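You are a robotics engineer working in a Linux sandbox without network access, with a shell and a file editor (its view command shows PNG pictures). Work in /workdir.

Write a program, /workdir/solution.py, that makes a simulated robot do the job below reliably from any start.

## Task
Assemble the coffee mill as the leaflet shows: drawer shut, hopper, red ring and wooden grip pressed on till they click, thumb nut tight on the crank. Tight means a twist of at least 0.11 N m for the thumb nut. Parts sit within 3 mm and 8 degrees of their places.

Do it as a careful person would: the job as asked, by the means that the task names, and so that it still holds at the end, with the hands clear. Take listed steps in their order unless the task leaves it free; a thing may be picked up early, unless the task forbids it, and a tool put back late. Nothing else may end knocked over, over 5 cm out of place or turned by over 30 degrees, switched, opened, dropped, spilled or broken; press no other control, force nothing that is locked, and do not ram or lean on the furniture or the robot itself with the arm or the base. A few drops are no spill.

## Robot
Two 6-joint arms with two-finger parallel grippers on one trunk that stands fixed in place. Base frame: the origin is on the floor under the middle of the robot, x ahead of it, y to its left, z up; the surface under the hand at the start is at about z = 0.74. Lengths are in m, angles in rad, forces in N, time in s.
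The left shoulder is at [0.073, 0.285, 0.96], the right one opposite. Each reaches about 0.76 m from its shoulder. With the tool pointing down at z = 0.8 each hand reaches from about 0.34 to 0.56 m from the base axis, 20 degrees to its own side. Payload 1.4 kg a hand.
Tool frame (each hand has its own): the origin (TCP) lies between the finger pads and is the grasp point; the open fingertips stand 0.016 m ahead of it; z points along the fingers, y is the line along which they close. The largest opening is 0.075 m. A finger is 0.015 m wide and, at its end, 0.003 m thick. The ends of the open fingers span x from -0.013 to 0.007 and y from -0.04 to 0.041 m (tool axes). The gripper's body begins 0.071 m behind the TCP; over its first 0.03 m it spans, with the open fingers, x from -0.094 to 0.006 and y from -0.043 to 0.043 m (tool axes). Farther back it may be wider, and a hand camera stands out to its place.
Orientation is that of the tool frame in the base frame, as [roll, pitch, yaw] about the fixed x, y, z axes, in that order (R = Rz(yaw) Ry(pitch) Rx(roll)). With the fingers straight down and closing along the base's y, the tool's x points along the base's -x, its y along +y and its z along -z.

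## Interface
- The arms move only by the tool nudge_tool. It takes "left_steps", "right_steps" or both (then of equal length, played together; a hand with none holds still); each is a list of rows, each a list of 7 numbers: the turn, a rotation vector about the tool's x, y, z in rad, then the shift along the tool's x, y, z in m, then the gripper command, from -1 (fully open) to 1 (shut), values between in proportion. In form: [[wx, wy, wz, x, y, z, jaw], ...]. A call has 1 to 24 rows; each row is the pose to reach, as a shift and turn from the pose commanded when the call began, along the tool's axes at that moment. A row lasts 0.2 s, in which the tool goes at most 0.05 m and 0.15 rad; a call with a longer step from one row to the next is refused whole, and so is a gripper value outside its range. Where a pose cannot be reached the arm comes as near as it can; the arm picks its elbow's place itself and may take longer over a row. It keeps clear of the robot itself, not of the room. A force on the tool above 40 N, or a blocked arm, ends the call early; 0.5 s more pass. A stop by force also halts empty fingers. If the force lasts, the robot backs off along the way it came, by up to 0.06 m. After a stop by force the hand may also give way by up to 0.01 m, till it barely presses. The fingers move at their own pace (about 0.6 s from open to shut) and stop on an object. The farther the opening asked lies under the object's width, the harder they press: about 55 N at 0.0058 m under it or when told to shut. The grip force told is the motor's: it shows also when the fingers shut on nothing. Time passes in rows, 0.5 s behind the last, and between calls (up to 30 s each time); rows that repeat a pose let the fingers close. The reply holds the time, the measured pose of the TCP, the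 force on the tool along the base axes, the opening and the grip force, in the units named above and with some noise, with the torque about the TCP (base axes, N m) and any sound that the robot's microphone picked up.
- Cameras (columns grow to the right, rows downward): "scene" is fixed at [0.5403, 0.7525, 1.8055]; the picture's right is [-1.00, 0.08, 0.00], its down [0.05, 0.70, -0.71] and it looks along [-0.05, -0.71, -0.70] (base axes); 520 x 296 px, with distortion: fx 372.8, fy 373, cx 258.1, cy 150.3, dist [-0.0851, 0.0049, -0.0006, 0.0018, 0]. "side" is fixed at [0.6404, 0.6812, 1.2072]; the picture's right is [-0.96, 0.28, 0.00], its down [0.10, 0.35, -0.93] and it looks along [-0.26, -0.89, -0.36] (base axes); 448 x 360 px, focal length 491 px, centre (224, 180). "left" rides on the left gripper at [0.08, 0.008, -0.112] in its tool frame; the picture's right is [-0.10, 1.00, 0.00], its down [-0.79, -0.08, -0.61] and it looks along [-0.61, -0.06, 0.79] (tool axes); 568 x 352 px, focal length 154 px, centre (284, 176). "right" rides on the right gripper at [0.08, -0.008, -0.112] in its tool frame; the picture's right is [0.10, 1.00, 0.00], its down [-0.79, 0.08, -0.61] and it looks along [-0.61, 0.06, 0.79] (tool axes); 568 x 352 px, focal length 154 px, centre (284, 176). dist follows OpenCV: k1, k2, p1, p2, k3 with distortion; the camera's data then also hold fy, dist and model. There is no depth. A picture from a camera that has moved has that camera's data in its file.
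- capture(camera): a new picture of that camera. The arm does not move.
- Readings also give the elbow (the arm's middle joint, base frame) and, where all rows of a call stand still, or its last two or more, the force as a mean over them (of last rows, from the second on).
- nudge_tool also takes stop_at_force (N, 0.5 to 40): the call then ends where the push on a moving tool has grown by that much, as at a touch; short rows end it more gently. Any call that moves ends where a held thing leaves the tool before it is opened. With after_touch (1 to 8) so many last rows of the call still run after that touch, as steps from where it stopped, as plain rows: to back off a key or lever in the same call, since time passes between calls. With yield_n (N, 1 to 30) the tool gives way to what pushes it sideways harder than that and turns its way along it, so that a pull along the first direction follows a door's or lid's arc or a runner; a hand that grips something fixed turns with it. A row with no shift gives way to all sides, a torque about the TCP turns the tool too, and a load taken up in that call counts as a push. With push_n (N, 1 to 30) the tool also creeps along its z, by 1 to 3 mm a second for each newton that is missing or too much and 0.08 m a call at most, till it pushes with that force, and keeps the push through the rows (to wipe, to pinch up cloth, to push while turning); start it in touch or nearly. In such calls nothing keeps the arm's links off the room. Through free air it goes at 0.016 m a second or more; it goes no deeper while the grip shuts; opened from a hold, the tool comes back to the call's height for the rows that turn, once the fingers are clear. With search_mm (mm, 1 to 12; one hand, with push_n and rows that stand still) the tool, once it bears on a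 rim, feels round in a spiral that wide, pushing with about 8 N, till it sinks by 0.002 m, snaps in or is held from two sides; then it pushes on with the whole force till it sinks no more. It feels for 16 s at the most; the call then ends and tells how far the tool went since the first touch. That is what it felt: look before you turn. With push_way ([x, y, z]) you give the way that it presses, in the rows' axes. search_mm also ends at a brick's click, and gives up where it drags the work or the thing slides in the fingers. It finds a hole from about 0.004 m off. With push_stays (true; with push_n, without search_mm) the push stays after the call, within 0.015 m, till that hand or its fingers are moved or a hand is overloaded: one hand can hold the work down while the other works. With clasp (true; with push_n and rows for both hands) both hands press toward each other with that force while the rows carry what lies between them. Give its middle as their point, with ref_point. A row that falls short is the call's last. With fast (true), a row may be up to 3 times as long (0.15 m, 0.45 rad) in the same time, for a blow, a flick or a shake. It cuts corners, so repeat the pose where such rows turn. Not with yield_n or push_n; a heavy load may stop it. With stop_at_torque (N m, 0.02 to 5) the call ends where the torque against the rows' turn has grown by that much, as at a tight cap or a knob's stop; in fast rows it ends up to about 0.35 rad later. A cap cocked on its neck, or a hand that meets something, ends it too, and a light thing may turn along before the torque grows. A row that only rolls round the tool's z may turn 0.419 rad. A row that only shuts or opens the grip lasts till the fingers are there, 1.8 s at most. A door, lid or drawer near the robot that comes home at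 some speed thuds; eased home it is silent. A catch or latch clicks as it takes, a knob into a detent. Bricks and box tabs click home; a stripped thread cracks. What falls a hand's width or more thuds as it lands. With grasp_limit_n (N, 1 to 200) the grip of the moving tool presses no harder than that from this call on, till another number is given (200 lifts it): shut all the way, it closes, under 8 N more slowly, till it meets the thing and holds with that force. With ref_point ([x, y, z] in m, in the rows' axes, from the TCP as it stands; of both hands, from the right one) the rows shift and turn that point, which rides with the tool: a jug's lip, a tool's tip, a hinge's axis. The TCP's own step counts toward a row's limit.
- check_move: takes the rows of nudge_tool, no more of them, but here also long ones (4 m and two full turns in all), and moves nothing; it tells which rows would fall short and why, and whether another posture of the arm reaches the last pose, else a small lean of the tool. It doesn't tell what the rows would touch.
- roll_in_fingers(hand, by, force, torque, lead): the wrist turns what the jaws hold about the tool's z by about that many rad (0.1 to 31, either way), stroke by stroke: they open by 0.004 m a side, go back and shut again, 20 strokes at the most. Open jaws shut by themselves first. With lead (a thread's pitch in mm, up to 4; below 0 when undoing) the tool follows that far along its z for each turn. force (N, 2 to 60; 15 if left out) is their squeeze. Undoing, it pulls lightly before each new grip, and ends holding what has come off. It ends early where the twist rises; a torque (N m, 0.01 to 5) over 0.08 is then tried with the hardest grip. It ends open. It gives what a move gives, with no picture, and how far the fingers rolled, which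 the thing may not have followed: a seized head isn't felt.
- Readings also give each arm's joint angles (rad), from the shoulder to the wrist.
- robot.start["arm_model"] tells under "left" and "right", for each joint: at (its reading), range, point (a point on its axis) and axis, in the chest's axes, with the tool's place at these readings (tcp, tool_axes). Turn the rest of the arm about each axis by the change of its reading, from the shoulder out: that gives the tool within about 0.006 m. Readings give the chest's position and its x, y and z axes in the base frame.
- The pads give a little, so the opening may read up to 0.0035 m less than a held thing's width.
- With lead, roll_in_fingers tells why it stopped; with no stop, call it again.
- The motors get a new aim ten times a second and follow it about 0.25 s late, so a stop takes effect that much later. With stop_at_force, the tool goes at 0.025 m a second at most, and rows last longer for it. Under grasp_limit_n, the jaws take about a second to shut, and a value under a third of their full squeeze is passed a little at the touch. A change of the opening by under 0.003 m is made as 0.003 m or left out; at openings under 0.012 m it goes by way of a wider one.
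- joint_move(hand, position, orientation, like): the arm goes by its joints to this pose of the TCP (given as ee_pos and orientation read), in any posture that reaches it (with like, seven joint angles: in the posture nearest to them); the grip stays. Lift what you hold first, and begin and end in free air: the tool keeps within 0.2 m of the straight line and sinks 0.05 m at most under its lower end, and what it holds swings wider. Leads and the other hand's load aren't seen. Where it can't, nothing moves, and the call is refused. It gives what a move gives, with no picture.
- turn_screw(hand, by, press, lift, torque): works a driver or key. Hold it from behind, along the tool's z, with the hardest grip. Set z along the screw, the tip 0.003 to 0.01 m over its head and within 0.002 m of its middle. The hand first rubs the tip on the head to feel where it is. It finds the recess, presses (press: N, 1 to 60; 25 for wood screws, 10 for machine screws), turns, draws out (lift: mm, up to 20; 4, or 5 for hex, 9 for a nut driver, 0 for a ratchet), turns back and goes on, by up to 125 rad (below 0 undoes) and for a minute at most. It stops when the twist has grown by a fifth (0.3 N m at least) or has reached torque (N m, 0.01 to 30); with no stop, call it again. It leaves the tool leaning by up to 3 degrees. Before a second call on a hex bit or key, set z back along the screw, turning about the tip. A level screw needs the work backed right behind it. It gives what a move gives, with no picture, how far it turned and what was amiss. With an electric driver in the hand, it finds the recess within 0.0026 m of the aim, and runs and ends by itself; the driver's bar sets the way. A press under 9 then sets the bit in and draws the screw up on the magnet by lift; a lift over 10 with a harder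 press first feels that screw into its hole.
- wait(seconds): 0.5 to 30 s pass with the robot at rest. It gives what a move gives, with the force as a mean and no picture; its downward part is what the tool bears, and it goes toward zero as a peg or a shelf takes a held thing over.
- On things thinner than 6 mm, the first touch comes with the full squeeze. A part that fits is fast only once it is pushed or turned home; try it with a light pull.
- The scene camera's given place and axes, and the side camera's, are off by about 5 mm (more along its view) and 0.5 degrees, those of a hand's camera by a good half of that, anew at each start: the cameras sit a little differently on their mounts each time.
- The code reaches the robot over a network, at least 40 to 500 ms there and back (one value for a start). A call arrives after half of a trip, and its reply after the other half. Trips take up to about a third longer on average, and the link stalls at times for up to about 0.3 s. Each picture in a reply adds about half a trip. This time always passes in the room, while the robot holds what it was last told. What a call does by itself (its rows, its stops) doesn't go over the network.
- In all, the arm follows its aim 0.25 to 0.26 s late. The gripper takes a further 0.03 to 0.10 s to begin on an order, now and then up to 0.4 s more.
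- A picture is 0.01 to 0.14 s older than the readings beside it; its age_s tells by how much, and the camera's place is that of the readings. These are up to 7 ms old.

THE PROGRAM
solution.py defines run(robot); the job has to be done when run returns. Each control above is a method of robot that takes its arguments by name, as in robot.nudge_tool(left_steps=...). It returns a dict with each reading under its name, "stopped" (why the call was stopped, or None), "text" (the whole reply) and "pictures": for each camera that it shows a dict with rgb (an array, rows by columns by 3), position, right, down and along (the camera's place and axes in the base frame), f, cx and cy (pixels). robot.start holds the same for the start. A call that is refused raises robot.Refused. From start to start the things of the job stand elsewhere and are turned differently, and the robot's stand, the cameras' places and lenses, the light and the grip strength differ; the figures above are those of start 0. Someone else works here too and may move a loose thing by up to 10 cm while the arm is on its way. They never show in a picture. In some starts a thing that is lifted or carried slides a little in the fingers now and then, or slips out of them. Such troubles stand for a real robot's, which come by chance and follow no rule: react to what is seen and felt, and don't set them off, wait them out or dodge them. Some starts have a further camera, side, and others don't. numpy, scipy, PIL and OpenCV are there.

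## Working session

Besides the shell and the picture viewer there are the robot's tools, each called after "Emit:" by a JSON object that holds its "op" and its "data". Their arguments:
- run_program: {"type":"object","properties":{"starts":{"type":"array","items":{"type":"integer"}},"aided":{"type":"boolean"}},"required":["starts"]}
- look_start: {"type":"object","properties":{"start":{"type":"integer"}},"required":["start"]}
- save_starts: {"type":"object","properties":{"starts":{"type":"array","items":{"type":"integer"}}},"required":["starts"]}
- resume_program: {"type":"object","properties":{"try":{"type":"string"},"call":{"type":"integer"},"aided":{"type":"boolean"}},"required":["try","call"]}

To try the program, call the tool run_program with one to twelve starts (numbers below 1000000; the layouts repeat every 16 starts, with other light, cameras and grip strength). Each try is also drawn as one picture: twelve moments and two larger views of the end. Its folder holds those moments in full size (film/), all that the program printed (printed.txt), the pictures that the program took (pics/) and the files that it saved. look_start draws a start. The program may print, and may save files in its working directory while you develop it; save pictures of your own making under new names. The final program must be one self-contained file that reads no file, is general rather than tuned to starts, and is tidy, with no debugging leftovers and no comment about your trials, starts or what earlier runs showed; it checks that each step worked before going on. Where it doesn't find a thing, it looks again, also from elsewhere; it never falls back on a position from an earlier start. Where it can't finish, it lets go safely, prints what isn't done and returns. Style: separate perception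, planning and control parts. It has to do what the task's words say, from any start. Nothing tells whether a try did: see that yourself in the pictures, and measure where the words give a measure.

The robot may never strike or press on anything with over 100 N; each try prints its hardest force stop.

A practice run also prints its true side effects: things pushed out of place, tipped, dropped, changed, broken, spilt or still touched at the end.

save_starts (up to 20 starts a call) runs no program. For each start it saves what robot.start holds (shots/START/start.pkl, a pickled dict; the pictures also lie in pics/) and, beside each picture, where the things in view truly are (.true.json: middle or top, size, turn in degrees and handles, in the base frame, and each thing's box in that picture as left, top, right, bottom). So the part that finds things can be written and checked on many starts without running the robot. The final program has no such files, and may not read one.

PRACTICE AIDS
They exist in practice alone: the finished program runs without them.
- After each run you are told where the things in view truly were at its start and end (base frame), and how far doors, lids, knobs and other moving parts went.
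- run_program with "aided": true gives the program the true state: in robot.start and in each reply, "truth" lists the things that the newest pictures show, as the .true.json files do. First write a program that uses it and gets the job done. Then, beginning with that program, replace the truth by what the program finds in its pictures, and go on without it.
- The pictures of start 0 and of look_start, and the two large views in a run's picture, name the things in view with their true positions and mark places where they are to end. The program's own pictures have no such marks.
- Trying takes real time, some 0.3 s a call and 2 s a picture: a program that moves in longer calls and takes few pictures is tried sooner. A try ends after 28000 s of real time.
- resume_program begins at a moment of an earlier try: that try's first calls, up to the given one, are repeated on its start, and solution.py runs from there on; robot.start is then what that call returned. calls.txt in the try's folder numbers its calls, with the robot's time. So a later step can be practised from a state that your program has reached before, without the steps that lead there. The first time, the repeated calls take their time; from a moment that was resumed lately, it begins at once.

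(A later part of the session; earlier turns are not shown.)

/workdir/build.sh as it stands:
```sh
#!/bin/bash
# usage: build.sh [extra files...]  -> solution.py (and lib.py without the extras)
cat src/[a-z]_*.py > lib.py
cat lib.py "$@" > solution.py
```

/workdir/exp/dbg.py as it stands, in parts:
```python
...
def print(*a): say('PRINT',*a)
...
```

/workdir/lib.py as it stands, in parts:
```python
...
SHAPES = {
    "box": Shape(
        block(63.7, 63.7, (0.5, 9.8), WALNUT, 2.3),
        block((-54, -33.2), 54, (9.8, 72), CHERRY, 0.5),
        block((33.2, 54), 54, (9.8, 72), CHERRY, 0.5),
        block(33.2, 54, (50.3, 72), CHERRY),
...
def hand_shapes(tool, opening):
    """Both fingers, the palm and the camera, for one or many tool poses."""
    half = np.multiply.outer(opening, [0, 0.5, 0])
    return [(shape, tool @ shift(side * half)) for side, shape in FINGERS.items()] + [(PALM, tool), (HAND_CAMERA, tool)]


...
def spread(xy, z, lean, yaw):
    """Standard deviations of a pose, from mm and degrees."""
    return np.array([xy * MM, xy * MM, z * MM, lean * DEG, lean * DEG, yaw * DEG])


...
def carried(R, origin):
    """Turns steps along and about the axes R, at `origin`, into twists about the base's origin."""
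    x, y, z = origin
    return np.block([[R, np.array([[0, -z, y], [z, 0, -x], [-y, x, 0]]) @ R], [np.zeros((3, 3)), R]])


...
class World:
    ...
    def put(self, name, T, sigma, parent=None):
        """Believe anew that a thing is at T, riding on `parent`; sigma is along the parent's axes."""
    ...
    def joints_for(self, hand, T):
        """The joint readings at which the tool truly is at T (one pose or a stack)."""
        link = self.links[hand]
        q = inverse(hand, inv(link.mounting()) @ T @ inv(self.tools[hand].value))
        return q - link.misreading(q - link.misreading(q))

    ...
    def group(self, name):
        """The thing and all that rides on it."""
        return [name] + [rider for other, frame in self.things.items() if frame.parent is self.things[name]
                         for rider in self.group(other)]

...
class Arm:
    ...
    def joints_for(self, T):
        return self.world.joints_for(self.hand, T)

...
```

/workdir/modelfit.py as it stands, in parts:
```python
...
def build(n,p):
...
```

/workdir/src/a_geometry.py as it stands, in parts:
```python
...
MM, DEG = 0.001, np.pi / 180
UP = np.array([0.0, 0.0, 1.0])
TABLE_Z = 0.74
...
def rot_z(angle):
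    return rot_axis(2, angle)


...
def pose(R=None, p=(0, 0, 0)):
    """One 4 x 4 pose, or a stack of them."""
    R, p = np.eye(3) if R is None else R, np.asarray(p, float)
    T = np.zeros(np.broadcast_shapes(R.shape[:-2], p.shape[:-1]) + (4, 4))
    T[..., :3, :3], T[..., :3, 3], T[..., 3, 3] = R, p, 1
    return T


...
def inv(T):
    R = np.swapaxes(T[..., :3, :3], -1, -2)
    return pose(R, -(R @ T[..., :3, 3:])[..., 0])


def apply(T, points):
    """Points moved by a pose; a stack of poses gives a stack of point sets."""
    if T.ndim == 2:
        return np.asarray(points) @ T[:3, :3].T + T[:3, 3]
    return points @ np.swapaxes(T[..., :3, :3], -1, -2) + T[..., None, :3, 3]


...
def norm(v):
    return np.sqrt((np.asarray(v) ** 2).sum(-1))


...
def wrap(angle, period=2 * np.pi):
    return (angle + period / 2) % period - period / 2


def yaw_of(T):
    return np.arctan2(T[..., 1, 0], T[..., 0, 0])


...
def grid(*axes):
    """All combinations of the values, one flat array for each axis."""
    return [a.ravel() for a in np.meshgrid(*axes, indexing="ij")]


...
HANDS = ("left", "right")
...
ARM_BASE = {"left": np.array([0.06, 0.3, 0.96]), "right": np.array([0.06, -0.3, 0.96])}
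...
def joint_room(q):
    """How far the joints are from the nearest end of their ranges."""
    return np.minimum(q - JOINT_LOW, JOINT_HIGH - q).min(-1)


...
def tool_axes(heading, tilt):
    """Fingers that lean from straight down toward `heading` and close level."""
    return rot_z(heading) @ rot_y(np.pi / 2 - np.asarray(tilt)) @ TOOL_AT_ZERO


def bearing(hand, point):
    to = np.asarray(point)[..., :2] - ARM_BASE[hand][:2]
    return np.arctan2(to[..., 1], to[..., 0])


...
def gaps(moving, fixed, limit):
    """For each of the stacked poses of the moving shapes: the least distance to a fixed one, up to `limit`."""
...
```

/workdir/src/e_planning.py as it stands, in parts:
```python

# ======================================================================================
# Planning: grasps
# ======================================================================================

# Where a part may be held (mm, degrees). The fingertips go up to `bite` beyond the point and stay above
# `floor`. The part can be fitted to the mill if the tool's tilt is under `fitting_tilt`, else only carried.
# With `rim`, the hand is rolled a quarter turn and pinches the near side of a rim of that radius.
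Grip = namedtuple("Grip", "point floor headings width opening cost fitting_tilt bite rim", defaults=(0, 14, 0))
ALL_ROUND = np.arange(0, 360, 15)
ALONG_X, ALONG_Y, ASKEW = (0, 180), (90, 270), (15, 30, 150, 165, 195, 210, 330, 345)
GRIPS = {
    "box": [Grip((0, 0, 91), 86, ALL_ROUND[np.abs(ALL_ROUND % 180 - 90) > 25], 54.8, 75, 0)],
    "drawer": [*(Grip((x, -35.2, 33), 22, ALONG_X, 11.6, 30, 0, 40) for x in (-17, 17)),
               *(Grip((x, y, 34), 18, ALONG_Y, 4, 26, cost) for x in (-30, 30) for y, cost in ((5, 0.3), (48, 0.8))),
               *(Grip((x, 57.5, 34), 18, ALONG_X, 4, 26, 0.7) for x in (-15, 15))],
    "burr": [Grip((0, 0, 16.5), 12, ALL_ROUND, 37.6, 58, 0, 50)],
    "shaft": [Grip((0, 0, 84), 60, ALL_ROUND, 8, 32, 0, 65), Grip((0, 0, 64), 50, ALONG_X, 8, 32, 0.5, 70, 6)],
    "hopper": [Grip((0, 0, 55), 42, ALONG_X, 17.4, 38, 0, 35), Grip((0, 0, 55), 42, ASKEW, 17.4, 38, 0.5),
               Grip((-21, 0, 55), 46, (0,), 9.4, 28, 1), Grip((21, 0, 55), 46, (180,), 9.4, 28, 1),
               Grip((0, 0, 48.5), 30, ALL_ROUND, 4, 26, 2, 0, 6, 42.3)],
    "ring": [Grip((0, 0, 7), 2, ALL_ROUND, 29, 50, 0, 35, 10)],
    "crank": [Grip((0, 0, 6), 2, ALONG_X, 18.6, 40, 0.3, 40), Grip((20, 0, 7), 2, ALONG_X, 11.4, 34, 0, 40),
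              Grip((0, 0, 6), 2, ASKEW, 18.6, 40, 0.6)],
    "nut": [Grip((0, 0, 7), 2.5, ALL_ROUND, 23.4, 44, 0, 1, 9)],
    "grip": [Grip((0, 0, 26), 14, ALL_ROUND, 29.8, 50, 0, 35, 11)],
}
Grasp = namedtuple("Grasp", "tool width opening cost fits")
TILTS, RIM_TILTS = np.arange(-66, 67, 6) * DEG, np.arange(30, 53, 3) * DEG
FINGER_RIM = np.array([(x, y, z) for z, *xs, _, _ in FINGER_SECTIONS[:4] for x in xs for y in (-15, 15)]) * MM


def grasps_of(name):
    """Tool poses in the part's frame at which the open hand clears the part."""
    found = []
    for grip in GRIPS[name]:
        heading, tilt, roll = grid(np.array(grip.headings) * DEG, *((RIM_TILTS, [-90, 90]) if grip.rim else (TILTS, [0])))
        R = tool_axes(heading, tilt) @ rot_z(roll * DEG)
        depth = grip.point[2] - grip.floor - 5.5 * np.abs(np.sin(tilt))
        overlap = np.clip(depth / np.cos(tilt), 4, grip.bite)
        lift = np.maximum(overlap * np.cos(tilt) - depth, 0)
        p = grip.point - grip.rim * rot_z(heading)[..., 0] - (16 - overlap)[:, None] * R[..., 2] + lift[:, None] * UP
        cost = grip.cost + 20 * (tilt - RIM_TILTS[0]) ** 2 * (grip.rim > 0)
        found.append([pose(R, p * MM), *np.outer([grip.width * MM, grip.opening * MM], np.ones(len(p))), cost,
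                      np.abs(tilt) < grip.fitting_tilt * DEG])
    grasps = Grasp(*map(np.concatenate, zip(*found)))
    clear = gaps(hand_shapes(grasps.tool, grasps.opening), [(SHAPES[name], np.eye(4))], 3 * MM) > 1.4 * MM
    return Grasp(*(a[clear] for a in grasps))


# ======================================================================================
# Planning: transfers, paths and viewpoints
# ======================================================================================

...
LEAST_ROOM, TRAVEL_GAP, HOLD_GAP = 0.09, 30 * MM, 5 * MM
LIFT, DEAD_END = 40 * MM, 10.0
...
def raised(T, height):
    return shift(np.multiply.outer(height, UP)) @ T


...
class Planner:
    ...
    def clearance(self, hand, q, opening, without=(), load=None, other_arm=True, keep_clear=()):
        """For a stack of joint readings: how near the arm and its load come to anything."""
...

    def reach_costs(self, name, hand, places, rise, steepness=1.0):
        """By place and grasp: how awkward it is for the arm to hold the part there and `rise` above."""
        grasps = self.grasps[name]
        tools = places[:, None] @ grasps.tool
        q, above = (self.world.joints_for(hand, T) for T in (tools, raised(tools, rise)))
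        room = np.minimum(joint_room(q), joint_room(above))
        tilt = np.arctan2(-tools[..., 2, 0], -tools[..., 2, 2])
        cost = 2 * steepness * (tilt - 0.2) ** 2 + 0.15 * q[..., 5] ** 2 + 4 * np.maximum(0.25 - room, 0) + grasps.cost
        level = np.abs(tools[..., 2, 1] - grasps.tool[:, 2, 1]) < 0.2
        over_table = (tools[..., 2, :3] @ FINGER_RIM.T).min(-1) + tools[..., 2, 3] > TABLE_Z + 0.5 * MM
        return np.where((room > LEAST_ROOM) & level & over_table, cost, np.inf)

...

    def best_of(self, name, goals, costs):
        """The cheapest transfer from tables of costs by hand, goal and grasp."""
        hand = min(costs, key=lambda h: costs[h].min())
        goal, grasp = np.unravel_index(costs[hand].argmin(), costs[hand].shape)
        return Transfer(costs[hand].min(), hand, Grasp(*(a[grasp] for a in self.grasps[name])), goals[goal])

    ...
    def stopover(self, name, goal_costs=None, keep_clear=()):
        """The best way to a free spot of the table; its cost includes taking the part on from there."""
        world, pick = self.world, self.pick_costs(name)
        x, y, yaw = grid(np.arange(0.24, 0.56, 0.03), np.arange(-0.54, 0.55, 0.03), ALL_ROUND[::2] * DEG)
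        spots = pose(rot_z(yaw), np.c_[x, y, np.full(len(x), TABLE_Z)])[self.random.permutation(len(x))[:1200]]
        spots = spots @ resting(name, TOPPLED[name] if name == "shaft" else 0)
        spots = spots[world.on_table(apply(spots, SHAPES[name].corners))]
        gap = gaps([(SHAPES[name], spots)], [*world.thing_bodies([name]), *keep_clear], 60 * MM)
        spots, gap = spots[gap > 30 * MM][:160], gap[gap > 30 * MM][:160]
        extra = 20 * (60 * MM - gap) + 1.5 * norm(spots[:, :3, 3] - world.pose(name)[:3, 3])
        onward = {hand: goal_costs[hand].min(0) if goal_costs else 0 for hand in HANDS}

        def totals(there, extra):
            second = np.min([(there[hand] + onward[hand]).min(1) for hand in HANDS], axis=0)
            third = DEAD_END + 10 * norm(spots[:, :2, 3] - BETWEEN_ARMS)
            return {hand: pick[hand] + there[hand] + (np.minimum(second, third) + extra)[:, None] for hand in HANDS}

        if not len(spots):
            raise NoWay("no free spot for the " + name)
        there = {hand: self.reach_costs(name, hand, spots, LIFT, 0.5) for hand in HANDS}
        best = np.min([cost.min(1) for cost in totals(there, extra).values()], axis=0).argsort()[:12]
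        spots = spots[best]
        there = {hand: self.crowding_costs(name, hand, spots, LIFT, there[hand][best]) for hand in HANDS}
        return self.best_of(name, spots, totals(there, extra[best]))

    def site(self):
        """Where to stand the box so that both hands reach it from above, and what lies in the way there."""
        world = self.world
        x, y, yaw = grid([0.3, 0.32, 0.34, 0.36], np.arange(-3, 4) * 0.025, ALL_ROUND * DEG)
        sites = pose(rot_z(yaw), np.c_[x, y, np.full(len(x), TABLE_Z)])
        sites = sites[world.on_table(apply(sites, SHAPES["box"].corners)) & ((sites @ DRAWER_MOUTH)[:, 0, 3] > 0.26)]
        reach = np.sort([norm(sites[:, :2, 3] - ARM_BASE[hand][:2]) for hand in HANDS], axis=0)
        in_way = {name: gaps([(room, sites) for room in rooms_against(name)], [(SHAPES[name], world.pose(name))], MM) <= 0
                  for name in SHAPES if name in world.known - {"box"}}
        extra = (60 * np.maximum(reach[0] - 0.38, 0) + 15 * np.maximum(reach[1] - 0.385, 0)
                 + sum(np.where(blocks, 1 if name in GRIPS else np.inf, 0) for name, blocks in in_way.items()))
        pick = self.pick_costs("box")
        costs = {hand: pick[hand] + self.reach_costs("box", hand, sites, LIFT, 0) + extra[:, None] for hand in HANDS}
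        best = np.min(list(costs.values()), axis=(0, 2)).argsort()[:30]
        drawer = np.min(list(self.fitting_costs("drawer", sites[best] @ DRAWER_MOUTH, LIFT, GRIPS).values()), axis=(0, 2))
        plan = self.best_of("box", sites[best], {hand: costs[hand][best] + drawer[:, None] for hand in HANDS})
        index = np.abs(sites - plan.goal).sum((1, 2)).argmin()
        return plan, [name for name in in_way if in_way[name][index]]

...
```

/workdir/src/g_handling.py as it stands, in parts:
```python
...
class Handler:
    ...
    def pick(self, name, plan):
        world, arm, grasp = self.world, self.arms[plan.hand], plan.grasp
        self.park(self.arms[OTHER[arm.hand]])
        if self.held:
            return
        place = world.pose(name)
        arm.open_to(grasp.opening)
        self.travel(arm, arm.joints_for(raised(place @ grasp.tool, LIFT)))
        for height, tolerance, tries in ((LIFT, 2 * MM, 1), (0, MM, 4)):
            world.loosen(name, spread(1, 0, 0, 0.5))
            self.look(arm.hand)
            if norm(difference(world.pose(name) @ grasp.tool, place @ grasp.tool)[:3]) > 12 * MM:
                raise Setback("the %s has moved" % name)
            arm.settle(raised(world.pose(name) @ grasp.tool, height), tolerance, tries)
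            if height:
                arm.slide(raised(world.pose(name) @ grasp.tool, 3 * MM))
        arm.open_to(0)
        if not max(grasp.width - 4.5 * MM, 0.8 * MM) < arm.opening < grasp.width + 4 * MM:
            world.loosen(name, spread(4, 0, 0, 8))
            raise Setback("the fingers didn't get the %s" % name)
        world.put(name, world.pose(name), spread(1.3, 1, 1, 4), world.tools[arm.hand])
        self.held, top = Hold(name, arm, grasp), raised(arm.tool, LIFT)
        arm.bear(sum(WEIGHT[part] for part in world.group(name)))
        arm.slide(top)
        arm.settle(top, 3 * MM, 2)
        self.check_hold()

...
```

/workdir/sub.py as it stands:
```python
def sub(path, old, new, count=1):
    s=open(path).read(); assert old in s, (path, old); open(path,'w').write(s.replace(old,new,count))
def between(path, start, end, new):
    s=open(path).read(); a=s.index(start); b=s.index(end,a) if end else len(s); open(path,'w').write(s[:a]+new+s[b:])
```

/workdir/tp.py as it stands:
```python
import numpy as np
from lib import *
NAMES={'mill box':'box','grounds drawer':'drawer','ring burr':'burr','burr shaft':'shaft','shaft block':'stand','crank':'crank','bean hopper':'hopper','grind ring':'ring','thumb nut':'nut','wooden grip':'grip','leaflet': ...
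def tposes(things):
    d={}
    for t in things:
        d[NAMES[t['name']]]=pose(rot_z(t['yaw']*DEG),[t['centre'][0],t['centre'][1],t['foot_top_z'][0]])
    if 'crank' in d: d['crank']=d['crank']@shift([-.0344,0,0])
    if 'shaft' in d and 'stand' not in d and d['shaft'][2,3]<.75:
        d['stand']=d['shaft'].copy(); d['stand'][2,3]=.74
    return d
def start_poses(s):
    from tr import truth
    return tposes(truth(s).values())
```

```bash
        marks = np.outer(np.linspace(0.55, 0.95, 8), [shape.corners[:, 0].max(), 0, 0]) + [0, 0, 7 * MM]
        points, scores = apply(poses, marks), 0
        for view in views:
            unlike = norm(colour_code(view.tints_at(points)) - colour_code(TINT[IRON]))
            depth, material, _ = cast(self.world.thing_bodies() + view.robot, view.pose[:3, 3],
                                      unit(points - view.pose[:3, 3]).reshape(-1, 3))
            hidden = depth.reshape(unlike.shape) < norm(points - view.pose[:3, 3])
            behind = norm(colour_code(view.tints_at(points)) - colour_code(TINT[material.reshape(unlike.shape)]))
            scores = scores + np.where(hidden, 0, np.clip(behind - unlike, -1, 1)).sum(1)
        return poses[(scores + 0.5 * (np.roll(scores, 1) + np.roll(scores, -1))).argmax()]

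    def quarter_turn(''')
E
cat > exp/dbg.py <<'E'


# ---------------------------------------------------------------- development shim
import pickle, builtins, time, traceback, copy
np.set_printoptions(precision=1, suppress=True, linewidth=200)
NAMES={'mill box':'box','grounds drawer':'drawer','ring burr':'burr','burr shaft':'shaft','shaft block':'stand','crank':'crank','bean hopper':'hopper','grind ring':'ring','thumb nut':'nut','wooden grip':'grip','leaflet':'leaflet'}
PER={'stand':90,'hopper':180,'burr':180,'ring':1,'nut':1,'grip':1,'shaft':90}
_out=[]
def say(*a):
    if not _out: _out.append(open('out.txt','w'))
    builtins.print('%3d'%len(Spy.log),*a,file=_out[0],flush=True)
def print(*a): say('PRINT',*a)
def extra_text(r):
    return ' / '.join(l for l in r['text'].split('\n') if not l.startswith(('time','left_','right_','chest','taken','left joints allow','right joints allow')))
class Abort(BaseException): pass
class Spy:
    t0=None; limit=1300
    log=[]; truth={}; world=None; handler=None
    def __init__(s,robot):
        Spy.t0=time.time()
        try:
            import signal
            def stop(*a): raise Abort('alarm')
            signal.signal(signal.SIGALRM,stop); signal.alarm(3900)
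        except Exception as e: say('no alarm',e)
        s.robot=robot; s.start=robot.start; s.Refused=robot.Refused; s.note(robot.start)
    def note(s,r):
        for t in r.get('truth') or []: Spy.truth[NAMES.get(t['name'],t['name'])]=t
    def __getattr__(s,name):
        def call(**k):
            if len(Spy.log)>Spy.limit or time.time()-Spy.t0>3600: raise Abort('budget')
            r=getattr(s.robot,name)(**k); s.note(r)
            e={a:b for a,b in r.items() if a!='pictures'}
            e['pictures']={c:{**p,'rgb':cv2.imencode('.png',p['rgb'])[1]} for c,p in (r.get('pictures') or {}).items()}
            Spy.log.append(dict(call=name,args=k,reply=e,world=snapshot() if name=='capture' else None))
            if extra_text(r): say('   >>',extra_text(r)[:300])
            return r
        return call
    def dump(s):
        say('wall %.0f cpu %.0f'%(time.time()-Spy.t0,time.process_time()))
        w=Spy.world
        pickle.dump(dict(start=dict(s.start),log=Spy.log,table=np.packbits(w.table),fix=[b.pose for b in w.fixtures],marks=MARKS),open('log.pkl','wb'))
MARKS={}
def snapshot():
    w=Spy.world
    return None if w is None else dict(frames=[(None if f.parent is None else w.frames.index(f.parent),f.value) for f in w.frames],cov=w.cov.copy(),known=set(w.known),q={h:w.links[h].q for h in HANDS},opening=dict(w.opening))
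def versus(name):
    world=Spy.world
    if name not in Spy.truth: return name
    t=Spy.truth[name]; T=world.pose(name); c=apply(T,SHAPES[name].corners); c=(c.min(0)+c.max(0))/2 if lean_of(T)>.5 else apply(T,SHAPES[name].middle)
    return '%s e-t %s yaw %.0f tilt %.0f/%s foot %.0f'%(name,(c-t['centre'])*1e3,wrap(yaw_of(T)-t['yaw']*DEG,PER.get(name,360)*DEG)/DEG,lean_of(T)/DEG,t['tilt'],(t['foot_top_z'][0]-TABLE_Z)*1e3)
def describe(name,p):
    T=p.goal@p.grasp.tool
    return f"{name} {p.hand} cost {p.cost:.1f} tilt {np.degrees(np.arctan2(-T[2,0],-T[2,2])):.0f} width {p.grasp.width*1e3:.0f} from {Spy.world.pose(name)[:2,3]*1e3} goal {p.goal[:3,3]*1e3} yaw {np.degrees(yaw_of(p.goal)):.0f}"
def hook(cls,method,before=None,after=None):
    f=getattr(cls,method)
    def g(s,*a,**k):
        if before: before(s,*a)
        r=f(s,*a,**k)
        if after: after(s,r,*a)
        return r
    setattr(cls,method,g)
def tru():
    t=Spy.truth
    if 'nut' not in t or 'shaft' not in t: return ''
    return 'nutz %.0f c %.0f s-c %.0f n-s %.0f tilt %s box %s %s'%(t['nut']['foot_top_z'][0]*1e3-740,t['crank']['yaw'],wrap(t['shaft']['yaw']-t['crank']['yaw'],90),wrap(t['nut']['yaw']-t['shaft']['yaw'],360),t['crank']['tilt'],t['box']['centre'][:2],t['box']['yaw'])
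def verdict():
    t=Spy.truth
    if len(t)<9: return ''
    b=t['box']; R=rot_z(b['yaw']*DEG); o=[]
    for n in ('drawer','burr','shaft','hopper','ring','crank','nut','grip'):
        p=(np.array(t[n]['centre'])-b['centre'])@R*1e3
        o.append('%s %.0f,%.0f,%.0f/%.0f/%s'%(n[:2],p[0],p[1],t[n]['foot_top_z'][0]*1e3-740,wrap(t[n]['yaw']-b['yaw'],PER.get(n,360)),t[n]['tilt']))
    return ' '.join(o)
def _init(s,r,*a): Spy.world=s.world; Spy.handler=s
hook(Handler,'__init__',after=_init)
def _look(s,r,*c):
    bad=' '.join('%s %.2f'%(k,v) for k,v in s.matches.items() if v<.55)
    if bad: say('  look',*c,bad)
hook(Lookout,'look',after=_look)
hook(Lookout,'try_find',after=lambda s,r,n,v,lean: say('  find',n,'lean %.0f'%(lean/DEG),'%.2f'%r,len(v),versus(n)) if len(Spy.log)>45 or r<.7 else None)
hook(Lookout,'take_stock',after=lambda s,r,v: say('STOCK missing',s.world.missing(),len(s.world.fixtures),'box yaw',versus('box')))
hook(Handler,'pick',before=lambda s,n,p: say('PICK',describe(n,p)),after=lambda s,r,n,p: say('  lifted w %.1f'%(s.held.arm.opening*1e3),versus(n)))
hook(Handler,'align',after=lambda s,r,target,*a: say('  aligned',difference(s.world.pose(s.held.name),target())[:3]*1e3,versus(s.held.name),versus('box')[:26]))
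hook(Handler,'insert',after=lambda s,r,*a: say('  inserted left %.1f'%(r*1e3),versus(s.held.name)))
hook(Handler,'press',after=lambda s,r: say('  pressed',r,versus(s.held.name)))
hook(Assembly,'check_seated',after=lambda s,r,n: say('SEATED',versus(n),'match %.2f'%s.handler.lookout.matches.get(n,-1),s.offset(n,'box',0)*1e3))
hook(Assembly,'shut_drawer',after=lambda s,r: say('SHUT',versus('drawer'),s.offset('drawer','box',DRAWER_HOME)*1e3))
hook(Wrench,'twist',after=lambda s,r: say('    twist %.3f Mz %.2f'%(r,s.world.readings[s.arm.hand+'_wrist_torque'][2]),tru()))
hook(Wrench,'find_crank',after=lambda s,r: say('    crank %.1f'%(r/DEG),tru()))
for m in ('run_down','tighten','centre_crank','point_crank'): hook(Wrench,m,after=lambda s,r,*a,m=m: say(' ',m,s.arm.hand,tru()))
_attempt=attempt
def attempt(handler,name,step,troubles):
    MARKS[name]=dict(snapshot(),call=len(Spy.log),arms={h:(a.aim,a.droop,a.jaw) for h,a in handler.arms.items()})
    if name==STOP_AT: raise Abort('stop at')
    return _attempt(handler,name,step,troubles)
STOP_AT=None
_run=run
def run(robot):
    spy=Spy(robot)
    try: _run(spy)
    except BaseException: say(traceback.format_exc())
    say('VERDICT',verdict()); spy.dump()
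E
cat > dry.py <<'E'
import sys,pickle,numpy as np
import solution as S
from tp import start_poses
class Fake:
    Refused=RuntimeError
    def __init__(s,n):
        s.start=pickle.load(open(f'shots/{n%16}/start.pkl','rb')); s.state={k:v for k,v in s.start.items() if k!='pictures'}; s.state.update(text='',stopped=None)
        s.cmd={h:S.read_pose(s.start,h) for h in S.HANDS}; s.width=.02
    def nudge_tool(s,**k):
        for h in S.HANDS:
            if h+'_steps' in k:
                r=k[h+'_steps'][-1]; T=s.cmd[h]=s.cmd[h]@S.pose(S.rot_exp(r[:3]),r[3:6])
                s.state.update({h+'_ee_pos':T[:3,3],h+'_orientation':S.Rotation.from_matrix(T[:3,:3]).as_euler('xyz'),h+'_grip_width':.0375*(1-r[6]) if r[6]<1 else s.width})
        return dict(s.state)
n=int(sys.argv[1]); fake=Fake(n)
def stock(s,*a):
    w=s.world
    for nm,T in start_poses(n%16).items():
        if nm in S.SHAPES: w.put(nm,T,S.spread(1,1,1,1))
    w.put('shaft',w.pose('shaft'),S.spread(1,1,1,1),w.things['stand'])
    import os
    f=f'v/world{n%16+16}.pkl'
    if os.path.exists(f):
        d=pickle.load(open(f,'rb')); w.table=d['table']; w.fixtures=[S.Body(S.LEAFLET,T,None) for T in d['fix']]
S.Lookout.take_stock=stock; S.Lookout.shoot=lambda *a:[]; S.Lookout.look=lambda *a:[]; S.STIFFNESS*=1e4; S.FRICTION_LAG*=1e-3
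S.hook(S.Handler,'pick',before=lambda s,nm,p:setattr(fake,'width',p.grasp.width))
S.hook(S.Assembly,'shut_drawer',before=lambda s:setattr(fake,'width',0))
S.Wrench.twist=lambda s:1
def fc(s):
    T=s.world.pose('crank'); d=(s.backstop-T)[:2,3]; a=np.arctan2(d[1],d[0])+.2
    s.world.put('crank',S.pose(S.rot_z(S.yaw_of(s.world.pose('box'))),T[:3,3]),np.ones(6),s.world.things['box']); return a
S.Wrench.find_crank=fc
S._out.append(open(f'v/dry{n}.txt','w')); S.Spy.dump=lambda s:S.say('cpu',S.time.process_time())
S.run(fake)
E
./build.sh exp/dbg.py; export OMP_NUM_THREADS=1; timeout 300 python3 dry.py 10; grep -v "aligned\|lifted\|crank " v/dry10.txt | cut -c1-160
```

```text
  3 Traceback (most recent call last):
  File "/workdir/solution.py", line 2298, in run
    try: _run(spy)
         ~~~~^^^^^
  File "/workdir/solution.py", line 2191, in run
    handler.take_stock()
    ~~~~~~~~~~~~~~~~~~^^
  File "/workdir/solution.py", line 1660, in take_stock
    self.lookout.take_stock(self.survey() + self.first_views)
                            ~~~~~~~~~~~^^
  File "/workdir/solution.py", line 1655, in survey
    views += lookout.shoot(arm.hand, *lookout.fixed_cameras[:k % 3 == 0])
                                      ~~~~~~~~~~~~~~~~~~~~~^^^^^^^^^^^^^
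TypeError: slice indices must be integers or None or have an __index__ method

  3 VERDICT 
  3 cpu 1.297187434
```

```bash
cd /workdir && python3 - <<'E'
from sub import *
sub('src/g_handling.py',"*lookout.fixed_cameras[:k % 3 == 0])",'*([] if k % 3 else ["scene"]))')
E
./build.sh exp/dbg.py; export OMP_NUM_THREADS=1; timeout 300 python3 dry.py 10; grep -v "aligned\|lifted\|   crank " v/dry10.txt | cut -c1-160
```

```text
 12 PICK box right cost 0.4 tilt 18 width 55 from [ 560. -125.] goal [300.   0. 740.] yaw 165
 26 PICK drawer left cost 0.8 tilt 0 width 12 from [548.  47.] goal [334.9 130.4 751. ] yaw 165
 44   inserted left 43.0 drawer
 55 SHUT drawer [-0.  0.  0.]
 55 PICK burr left cost 0.0 tilt 12 width 38 from [454. 274.] goal [300.   -0.  824.4] yaw -15
 67   inserted left -2.5 burr
 70 SEATED burr match -1.00 [ 0.   0.  84.4]
 70 PICK shaft left cost 0.1 tilt 18 width 8 from [571. 180.] goal [300.  -0. 798.] yaw -105
 86   inserted left -2.5 shaft
 89 SEATED shaft match -1.00 [ 0.  0. 58.]
 89 PICK hopper right cost 0.7 tilt 18 width 17 from [ 367. -149.] goal [300.   -0.  824.4] yaw 165
107   inserted left -0.0 hopper
117   pressed False hopper
117 PRINT No click was heard from the hopper.
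120 SEATED hopper match -1.00 [ 0.   0.  84.4]
120 PICK ring right cost 0.0 tilt 12 width 29 from [ 427. -292.] goal [300.  -0. 886.] yaw -45
136   inserted left -1.5 ring
146   pressed False ring
146 PRINT No click was heard from the ring.
149 SEATED ring match -1.00 [  0.   0. 146.]
149 PICK crank right cost 0.2 tilt 12 width 11 from [ 305.9 -261.1] goal [300.   -0.  899.5] yaw 75
166   inserted left -2.5 crank
169 SEATED crank match -1.00 [  0.    0.  159.5]
169 PICK nut right cost 0.7 tilt 0 width 23 from [ 493. -253.] goal [300.   -0.  909.5] yaw 105
185   inserted left 4.5 nut
191   run_down right 
195   tighten right 
209   centre_crank right 
230   point_crank right 
230 SEATED nut match -1.00 [  0.    0.  169.5]
230 PICK grip right cost 0.1 tilt 18 width 30 from [ 598. -326.] goal [232.3  18.1 909.6] yaw 105
243   inserted left -1.5 grip
253   pressed False grip
253 PRINT No click was heard from the grip.
256 SEATED grip match -1.00 [ 70.1   0.  169.6]
257 PRINT The mill is assembled.
257 VERDICT 
257 cpu 23.398640348
```

```bash
cd /workdir
cat > dryall.sh <<'E'
#!/bin/bash
export OMP_NUM_THREADS=1
L=${@:-$(seq 0 15)}
echo $L | tr ' ' '\n' | xargs -P2 -I{} timeout 250 python3 dry.py {}
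for n in $L; do echo "$n: $(grep 'PICK' v/dry$n.txt | awk '{printf "%s-%s%s ", substr($3,1,2), substr($4,1,1), $6}') $(grep 'PICK box' v/dry$n.txt | sed 's/.*goal//') $(tail -1 v/dry$n.txt | cut -c1-12)"; grep "Setback\|Error\|Not done" v/dry$n.txt | cut -c5-120 | uniq -c; done
E
chmod +x dryall.sh; ./dryall.sh
```

```text
0: bo-l0.4 dr-r1.3 dr-r1.1 bu-l0.9 bu-l0.0 sh-r2.7 ho-r0.9 ri-r0.1 cr-r0.2 nu-r0.6 gr-r0.0   [300. -25. 740.] yaw 165 290 cpu 20.2
1: bo-l0.3 dr-l1.6 dr-r0.2 bu-l0.1 sh-l0.0 ho-l1.3 ho-r0.3 ri-l0.6 ri-l0.0 cr-r0.2 nu-r0.7 gr-l0.2   [300.   0. 740.] yaw 45 296 cpu 24.7
2: bo-r0.5 dr-l1.5 dr-r0.7 bu-l0.0 sh-l0.5 ho-r0.4 ri-l0.0 cr-l0.1 nu-r1.1 gr-l1.0   [300. -25. 740.] yaw 15 267 cpu 21.0
3: bo-l0.7 dr-l0.5 dr-r0.3 bu-l0.2 sh-l0.3 ho-r6.9 ho-r0.0 ri-l0.0 cr-l1.0 cr-l0.1 nu-r1.3 gr-r0.0   [300. -50. 740.] yaw 30 294 cpu 26.4
4: bo-l0.8 dr-l0.2 bu-l0.0 sh-l0.7 ho-r1.9 ho-l0.4 ri-l0.7 cr-r0.3 nu-r3.1 nu-l0.6 gr-l0.5   [300.  25. 740.] yaw 150 285 cpu 28.8
5: bu-r0.3 bo-l0.5 dr-l0.8 bu-l0.0 sh-l0.0 ho-r2.5 ho-l0.4 ri-l0.7 cr-r0.3 nu-r0.7 gr-r0.0   [300.   0. 740.] yaw 165 283 cpu 30.3
6: bo-r1.2 dr-l0.6 bu-l1.2 sh-l1.9 ho-r1.6 ho-r0.1 ri-r0.0 cr-r0.8 nu-r1.0 nu-l0.5 gr-r0.3   [300.  75. 740.] yaw 60 282 cpu 33.4
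7: bo-r0.5   [320. -25. 740.] yaw 135  33 cpu 7.43
      8 PRINT Setback with the drawer: the drawer is out of reach
      1 PRINT Not done: drawer, burr, shaft, hopper, ring, crank, nut, grip
8: cr-r0.5 bo-l0.4 dr-l0.1 bu-l0.0 sh-l1.2 ho-l0.3 ri-l0.0 cr-r0.0 nu-r1.0 nu-r0.7 gr-r0.0   [300.   0. 740.] yaw 120 283 cpu 28.5
9: bo-l1.0 dr-l1.1 dr-l0.5 bu-l1.1 bu-r0.0 sh-l0.0 ho-r1.0 ho-l0.0 ri-l1.2 cr-r0.8 nu-r1.0 nu-l0.4 gr-r0.1   [300.  75. 740.] yaw 135 316 cpu 30.8
10: bo-r0.4 dr-l0.8 bu-l0.0 sh-l0.1 ho-r0.7 ri-r0.0 cr-r0.2 nu-r0.7 gr-r0.1   [300.   0. 740.] yaw 165 257 cpu 23.0
11: bo-l0.4 dr-r1.0 dr-l0.3 bu-l0.2 sh-l0.0 ho-r0.9 ri-r0.9 ri-r0.0 cr-r0.2 nu-r0.7 gr-r0.0   [300.   0. 740.] yaw 165 284 cpu 23.2
12: bo-r0.6 dr-l1.8 dr-l0.2 bu-l0.0 sh-l0.7 ho-r0.5 ri-r0.0 cr-r0.4 nu-r1.2 nu-l0.6 gr-r1.1 gr-r0.1   [300.  25. 740.] yaw 105 292 cpu 30.4
13: bo-l0.8 dr-l1.2 dr-r0.7 bu-l0.0 sh-l0.7 ho-l2.8 ho-l1.1 ri-r0.6 ri-l0.0 cr-l0.3 nu-r0.6 gr-r1.3 gr-r0.0   [300. -50. 740.] yaw 60 310 cpu 35.4
14: ri-r0.3 bo-l0.4 dr-l0.9 dr-l0.3 bu-l0.1 sh-l0.3 ho-r1.2 ho-l0.2 ri-r0.0 cr-r0.1 nu-r0.7 gr-l0.0   [300.   0. 740.] yaw 150 298 cpu 28.2
15: bo-r0.5 dr-r1.2 dr-l0.0   [300.   0. 740.] yaw 165  79 cpu 32.0
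      8 PRINT Setback with the burr: the burr is out of reach
      1 PRINT Not done: burr, shaft, hopper, ring, crank, nut, grip
```

```bash
cd /workdir && python3 - <<'E'
from tp import *
np.set_printoptions(precision=3,suppress=True)
P=start_poses(7); T=P['drawer']
print('yaw',yaw_of(T)/DEG,'bearing',bearing('right',T[:3,3])/DEG)
for p in [(-30,48,34),(30,48,34),(0,57,34),(0,-55,25)]: print(p,norm(apply(T,np.array(p)*MM)[:2]-ARM_BASE['right'][:2]))
print({n:t[:2,3] for n,t in P.items()})
P=start_poses(15); print({n:t[:2,3] for n,t in P.items()}, yaw_of(P['burr'])/DEG,bearing('right',P['burr'][:3,3])/DEG)
E
```

```text
yaw -127.00000000000001 bearing 13.864984590502896
(-30, 48, 34) 0.784056578894208
(30, 48, 34) 0.7394396195948117
(0, 57, 34) 0.7675280477110912
(0, -55, 25) 0.6968718359692037
{'box': array([ 0.494, -0.118]), 'drawer': array([ 0.769, -0.125]), 'burr': array([ 0.665, -0.245]), 'shaft': array([ 0.669, -0.043]), 'crank': array([ 0.536, -0.278]), 'hopper': array([ 0.338, -0.38 ]), 'ring': array([ 0.45 , -0.273]), 'nut': array([ 0.464, -0.548]), 'grip': array([ 0.56 , -0.416]), 'stand': array([ 0.669, -0.043])}
{'box': array([ 0.603, -0.235]), 'drawer': array([ 0.463, -0.074]), 'burr': array([ 0.688, -0.012]), 'shaft': array([ 0.745, -0.158]), 'crank': array([ 0.478, -0.537]), 'hopper': array([ 0.431, -0.291]), 'ring': array([ 0.351, -0.154]), 'nut': array([ 0.388, -0.393]), 'grip': array([ 0.563, -0.357]), 'stand': array([ 0.745, -0.158])} -86.0 24.6361296498905
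```

```bash
cd /workdir && python3 - <<'E'
from sub import *
P='src/e_planning.py'
between(P,'# Where a part may be held','FINGER_RIM =','''# Where a part may be held (mm, degrees). The fingertips go up to `bite` beyond the point and stay above
# `floor`. The part can be fitted to the mill if the tool's tilt is under `fitting_tilt`, else only carried.
# With `rim`, the hand is rolled a quarter turn and pinches the near side of a rim of that radius.
# Fingers that close ASKEW on flat sides turn the part into line with them.
Grip = namedtuple("Grip", "point floor headings width opening cost fitting_tilt bite rim", defaults=(0, 14, 0))
ALL_ROUND = np.arange(0, 360, 15)
ALONG_X, ALONG_Y, ASKEW = (0, 180), (90, 270), (15, 30, 150, 165, 195, 210, 330, 345)
GRIPS = {
    "box": [Grip((0, 0, 91), 86, ALL_ROUND[np.abs(ALL_ROUND % 180 - 90) > 25], 54.8, 75, 0)],
    "drawer": [*(Grip((x, -35.2, 33), 22, ALONG_X, 11.6, 30, 0, 40) for x in (-17, 17)),
               *(Grip((x, y, 34), 18, ALONG_Y, 4, 26, cost) for x in (-30, 30) for y, cost in ((5, 0.3), (48, 0.8))),
               *(Grip((x, 57.5, 34), 18, ALONG_X, 4, 26, 0.7) for x in (-15, 15)),
               *(Grip((x, -36.9, 43), 41.2, ways, 8.2, 34, 2) for x in (-31, 31) for ways in (ALONG_X, ASKEW))],
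    "burr": [Grip((0, 0, 16.5), 12, ALL_ROUND, 37.6, 58, 0, 55), Grip((0, 0, 17.5), 12, ALL_ROUND, 37.6, 58, 1, 0, 4)],
    "shaft": [Grip((0, 0, 84), 60, ALL_ROUND, 8, 32, 0, 65), Grip((0, 0, 64), 50, ALONG_X, 8, 32, 0.5, 70, 6)],
    "hopper": [Grip((0, 0, 55), 42, ALONG_X, 17.4, 38, 0, 35), Grip((0, 0, 55), 42, ASKEW, 17.4, 38, 0.5),
               Grip((-21, 0, 55), 46, (0,), 9.4, 28, 1), Grip((21, 0, 55), 46, (180,), 9.4, 28, 1),
               Grip((0, 0, 48.5), 30, ALL_ROUND, 4, 26, 2, 0, 6, 42.3)],
    "ring": [Grip((0, 0, 7), 2, ALL_ROUND, 29, 50, 0, 35, 10), Grip((0, 0, 10.5), 2, ALL_ROUND, 29, 50, 1, 0, 4)],
    "crank": [Grip((0, 0, 6), 2, ALONG_X, 18.6, 40, 0.3, 40), Grip((20, 0, 7), 2, ALONG_X, 11.4, 34, 0, 40),
              Grip((35, 0, 7), 2, ASKEW, 11.4, 38, 0.6)],
    "nut": [Grip((0, 0, 7), 2.5, ALL_ROUND, 23.4, 44, 0, 1, 9), Grip((0, 0, 10), 2.5, ALL_ROUND, 23.4, 44, 1, 0, 4)],
    "grip": [Grip((0, 0, 26), 14, ALL_ROUND, 29.8, 50, 0, 35, 11), Grip((0, 0, 27), 14, ALL_ROUND, 29.8, 50, 1, 0, 5)],
}
Grasp = namedtuple("Grasp", "approach tool width opening cost fits")
TILTS, RIM_TILTS = np.r_[-66:42:6, 42:67:3] * DEG, np.arange(30, 53, 3) * DEG
''')
between(P,'def grasps_of(','# ======================================================================================\n# Planning: transfers','''def grasps_of(name):
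    """Tool poses in the part's frame, before and after the fingers close, at which the open hand clears the part."""
    found = []
    for grip in GRIPS[name]:
        heading, tilt, roll = grid(np.array(grip.headings) * DEG, *((RIM_TILTS, [-90, 90]) if grip.rim else (TILTS, [0])))
        depth = grip.point[2] - grip.floor - 5.5 * np.abs(np.sin(tilt))
        overlap = np.clip(depth / np.cos(tilt), 4, grip.bite)
        lift = np.maximum(overlap * np.cos(tilt) - depth, 0)
        R = tool_axes(0 * tilt, tilt) @ rot_z(roll * DEG)
        hand = pose(R, (np.outer(lift, UP) - (16 - overlap)[:, None] * R[..., 2] - [grip.rim, 0, 0]) * MM)
        approach, tool = (pose(rot_z(turn), np.array(grip.point) * MM) @ hand
                          for turn in (heading, heading - wrap(heading, np.pi) * (grip.headings is ASKEW)))
        cost = grip.cost + 20 * (tilt - RIM_TILTS[0]) ** 2 * (grip.rim > 0)
        found.append([approach, tool, *np.outer([grip.width * MM, grip.opening * MM], np.ones(len(R))), cost,
                      np.abs(tilt) < grip.fitting_tilt * DEG])
    grasps = Grasp(*map(np.concatenate, zip(*found)))
    clear = gaps(hand_shapes(grasps.approach, grasps.opening), [(SHAPES[name], np.eye(4))], 3 * MM) > 1.4 * MM
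    return Grasp(*(a[clear] for a in grasps))


''')
between(P,'    def reach_costs(','    def best_of(','''    def reach_costs(self, name, hand, tools, rise, steepness=1.0):
        """For tool poses by place and grasp: how awkward it is for the arm to hold the part there and `rise` above."""
        grasps = self.grasps[name]
        q, above = (self.world.joints_for(hand, T) for T in (tools, raised(tools, rise)))
        room = np.minimum(joint_room(q), joint_room(above))
        tilt = np.arctan2(-tools[..., 2, 0], -tools[..., 2, 2])
        cost = 2 * steepness * (tilt - 0.2) ** 2 + 0.15 * q[..., 5] ** 2 + 4 * np.maximum(0.25 - room, 0) + grasps.cost
        level = np.abs(tools[..., 2, 1] - grasps.tool[:, 2, 1]) < 0.2
        over_table = (tools[..., 2, :3] @ FINGER_RIM.T).min(-1) + tools[..., 2, 3] > TABLE_Z + 0.5 * MM
        return np.where((room > LEAST_ROOM) & level & over_table, cost, np.inf)

    def crowding_costs(self, name, hand, tools, rise, costs, touching=()):
        """Adds to these costs for how near the hand comes to other things."""
        costs, ignored = costs.copy(), [*self.world.group(name), *touching]
        place, grasp = np.nonzero(np.isfinite(costs))
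        if len(place):
            tools, opening = tools[place, grasp], self.grasps[name].opening[grasp]
            _, first, same = np.unique(tools.reshape(-1, 16).round(4) + 0.0, True, True, axis=0)
            gap = np.min([self.clearance(hand, self.world.joints_for(hand, raised(tools[first], height)), opening[first],
                                         ignored, other_arm=False) for height in (0, rise)], axis=0)
            costs[place, grasp] += np.where(gap > HOLD_GAP, 2 * (1 - gap / TRAVEL_GAP) ** 3, np.inf)[same.ravel()]
        return costs

    def holding(self, name, places):
        return places[:, None] @ self.grasps[name].tool

    def fitting_costs(self, name, places, rise, touching=(), hands=HANDS):
        tools, costs = self.holding(name, places), {}
        for hand in HANDS:
            reach = np.where(self.grasps[name].fits & (hand in hands), self.reach_costs(name, hand, tools, rise, 3), np.inf)
            costs[hand] = self.crowding_costs(name, hand, tools, rise, reach, touching)
        return costs

    def pick_costs(self, name):
        """By hand and grasp. For a part that is held already, only the present grasp counts."""
        world, grasps, holder = self.world, self.grasps[name], self.world.holder(name)
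        if holder:
            miss = np.abs((world.pose(name) @ grasps.tool - world.tool(holder)) * [1, 1, 1, 50]).sum((1, 2)) + 0.3 * grasps.cost
            return {hand: np.where((miss == miss.min()) & (hand == holder), 0, np.inf)[None] for hand in HANDS}
        tools = (world.pose(name) @ grasps.approach)[None]
        return {hand: self.crowding_costs(name, hand, tools, LIFT, self.reach_costs(name, hand, tools, LIFT, 0.3))
                for hand in HANDS}

''')
sub(P,"self.reach_costs(name, hand, spots, LIFT, 0.5)","self.reach_costs(name, hand, self.holding(name, spots), LIFT, 0.5)")
sub(P,"self.crowding_costs(name, hand, spots, LIFT, there[hand][best])","self.crowding_costs(name, hand, self.holding(name, spots), LIFT, there[hand][best])")
sub(P,'''        pick = self.pick_costs("box")
        costs = {hand: pick[hand] + self.reach_costs("box", hand, sites, LIFT, 0)''','''        pick, tools = self.pick_costs("box"), self.holding("box", sites)
        costs = {hand: pick[hand] + self.reach_costs("box", hand, tools, LIFT, 0)''')
P='src/g_handling.py'
s=open(P).read().replace('@ grasp.tool','@ grasp.approach'); open(P,'w').write(s)
sub(P,"world.put(name, world.pose(name), spread(1.3, 1, 1, 4), world.tools[arm.hand])","world.put(name, world.pose(name) @ grasp.approach @ inv(grasp.tool), spread(1.3, 1, 1, 3), world.tools[arm.hand])")
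E
./build.sh exp/dbg.py; ./dryall.sh 3 7 15 10
```

```text
3: bo-l0.7 dr-l0.5 dr-r0.3 bu-l0.2 sh-l0.3 ho-r6.9 ho-r0.0 ri-l0.0 cr-l1.0 cr-l0.1 nu-r1.3 gr-r0.0   [300. -50. 740.] yaw 30 294 cpu 27.8
7: bo-r0.5 dr-r5.3 dr-l0.0 bu-r0.8 sh-r2.7 ho-r0.8 ho-l0.1 ri-r0.0 cr-r0.3 nu-r0.7 gr-r0.0   [320. -25. 740.] yaw 135 287 cpu 23.9
15: bo-r0.5 dr-r1.2 dr-l0.0 bu-r1.8 bu-r0.0 sh-r4.2 ho-r0.7 ri-r0.0 cr-r0.0 nu-r0.7 gr-r0.0   [300.   0. 740.] yaw 165 284 cpu 31.1
10: bo-r0.4 dr-l0.8 bu-l0.0 sh-l0.1 ho-r0.7 ri-r0.0 cr-r0.2 nu-r0.7 gr-r0.1   [300.   0. 740.] yaw 165 257 cpu 24.4
```

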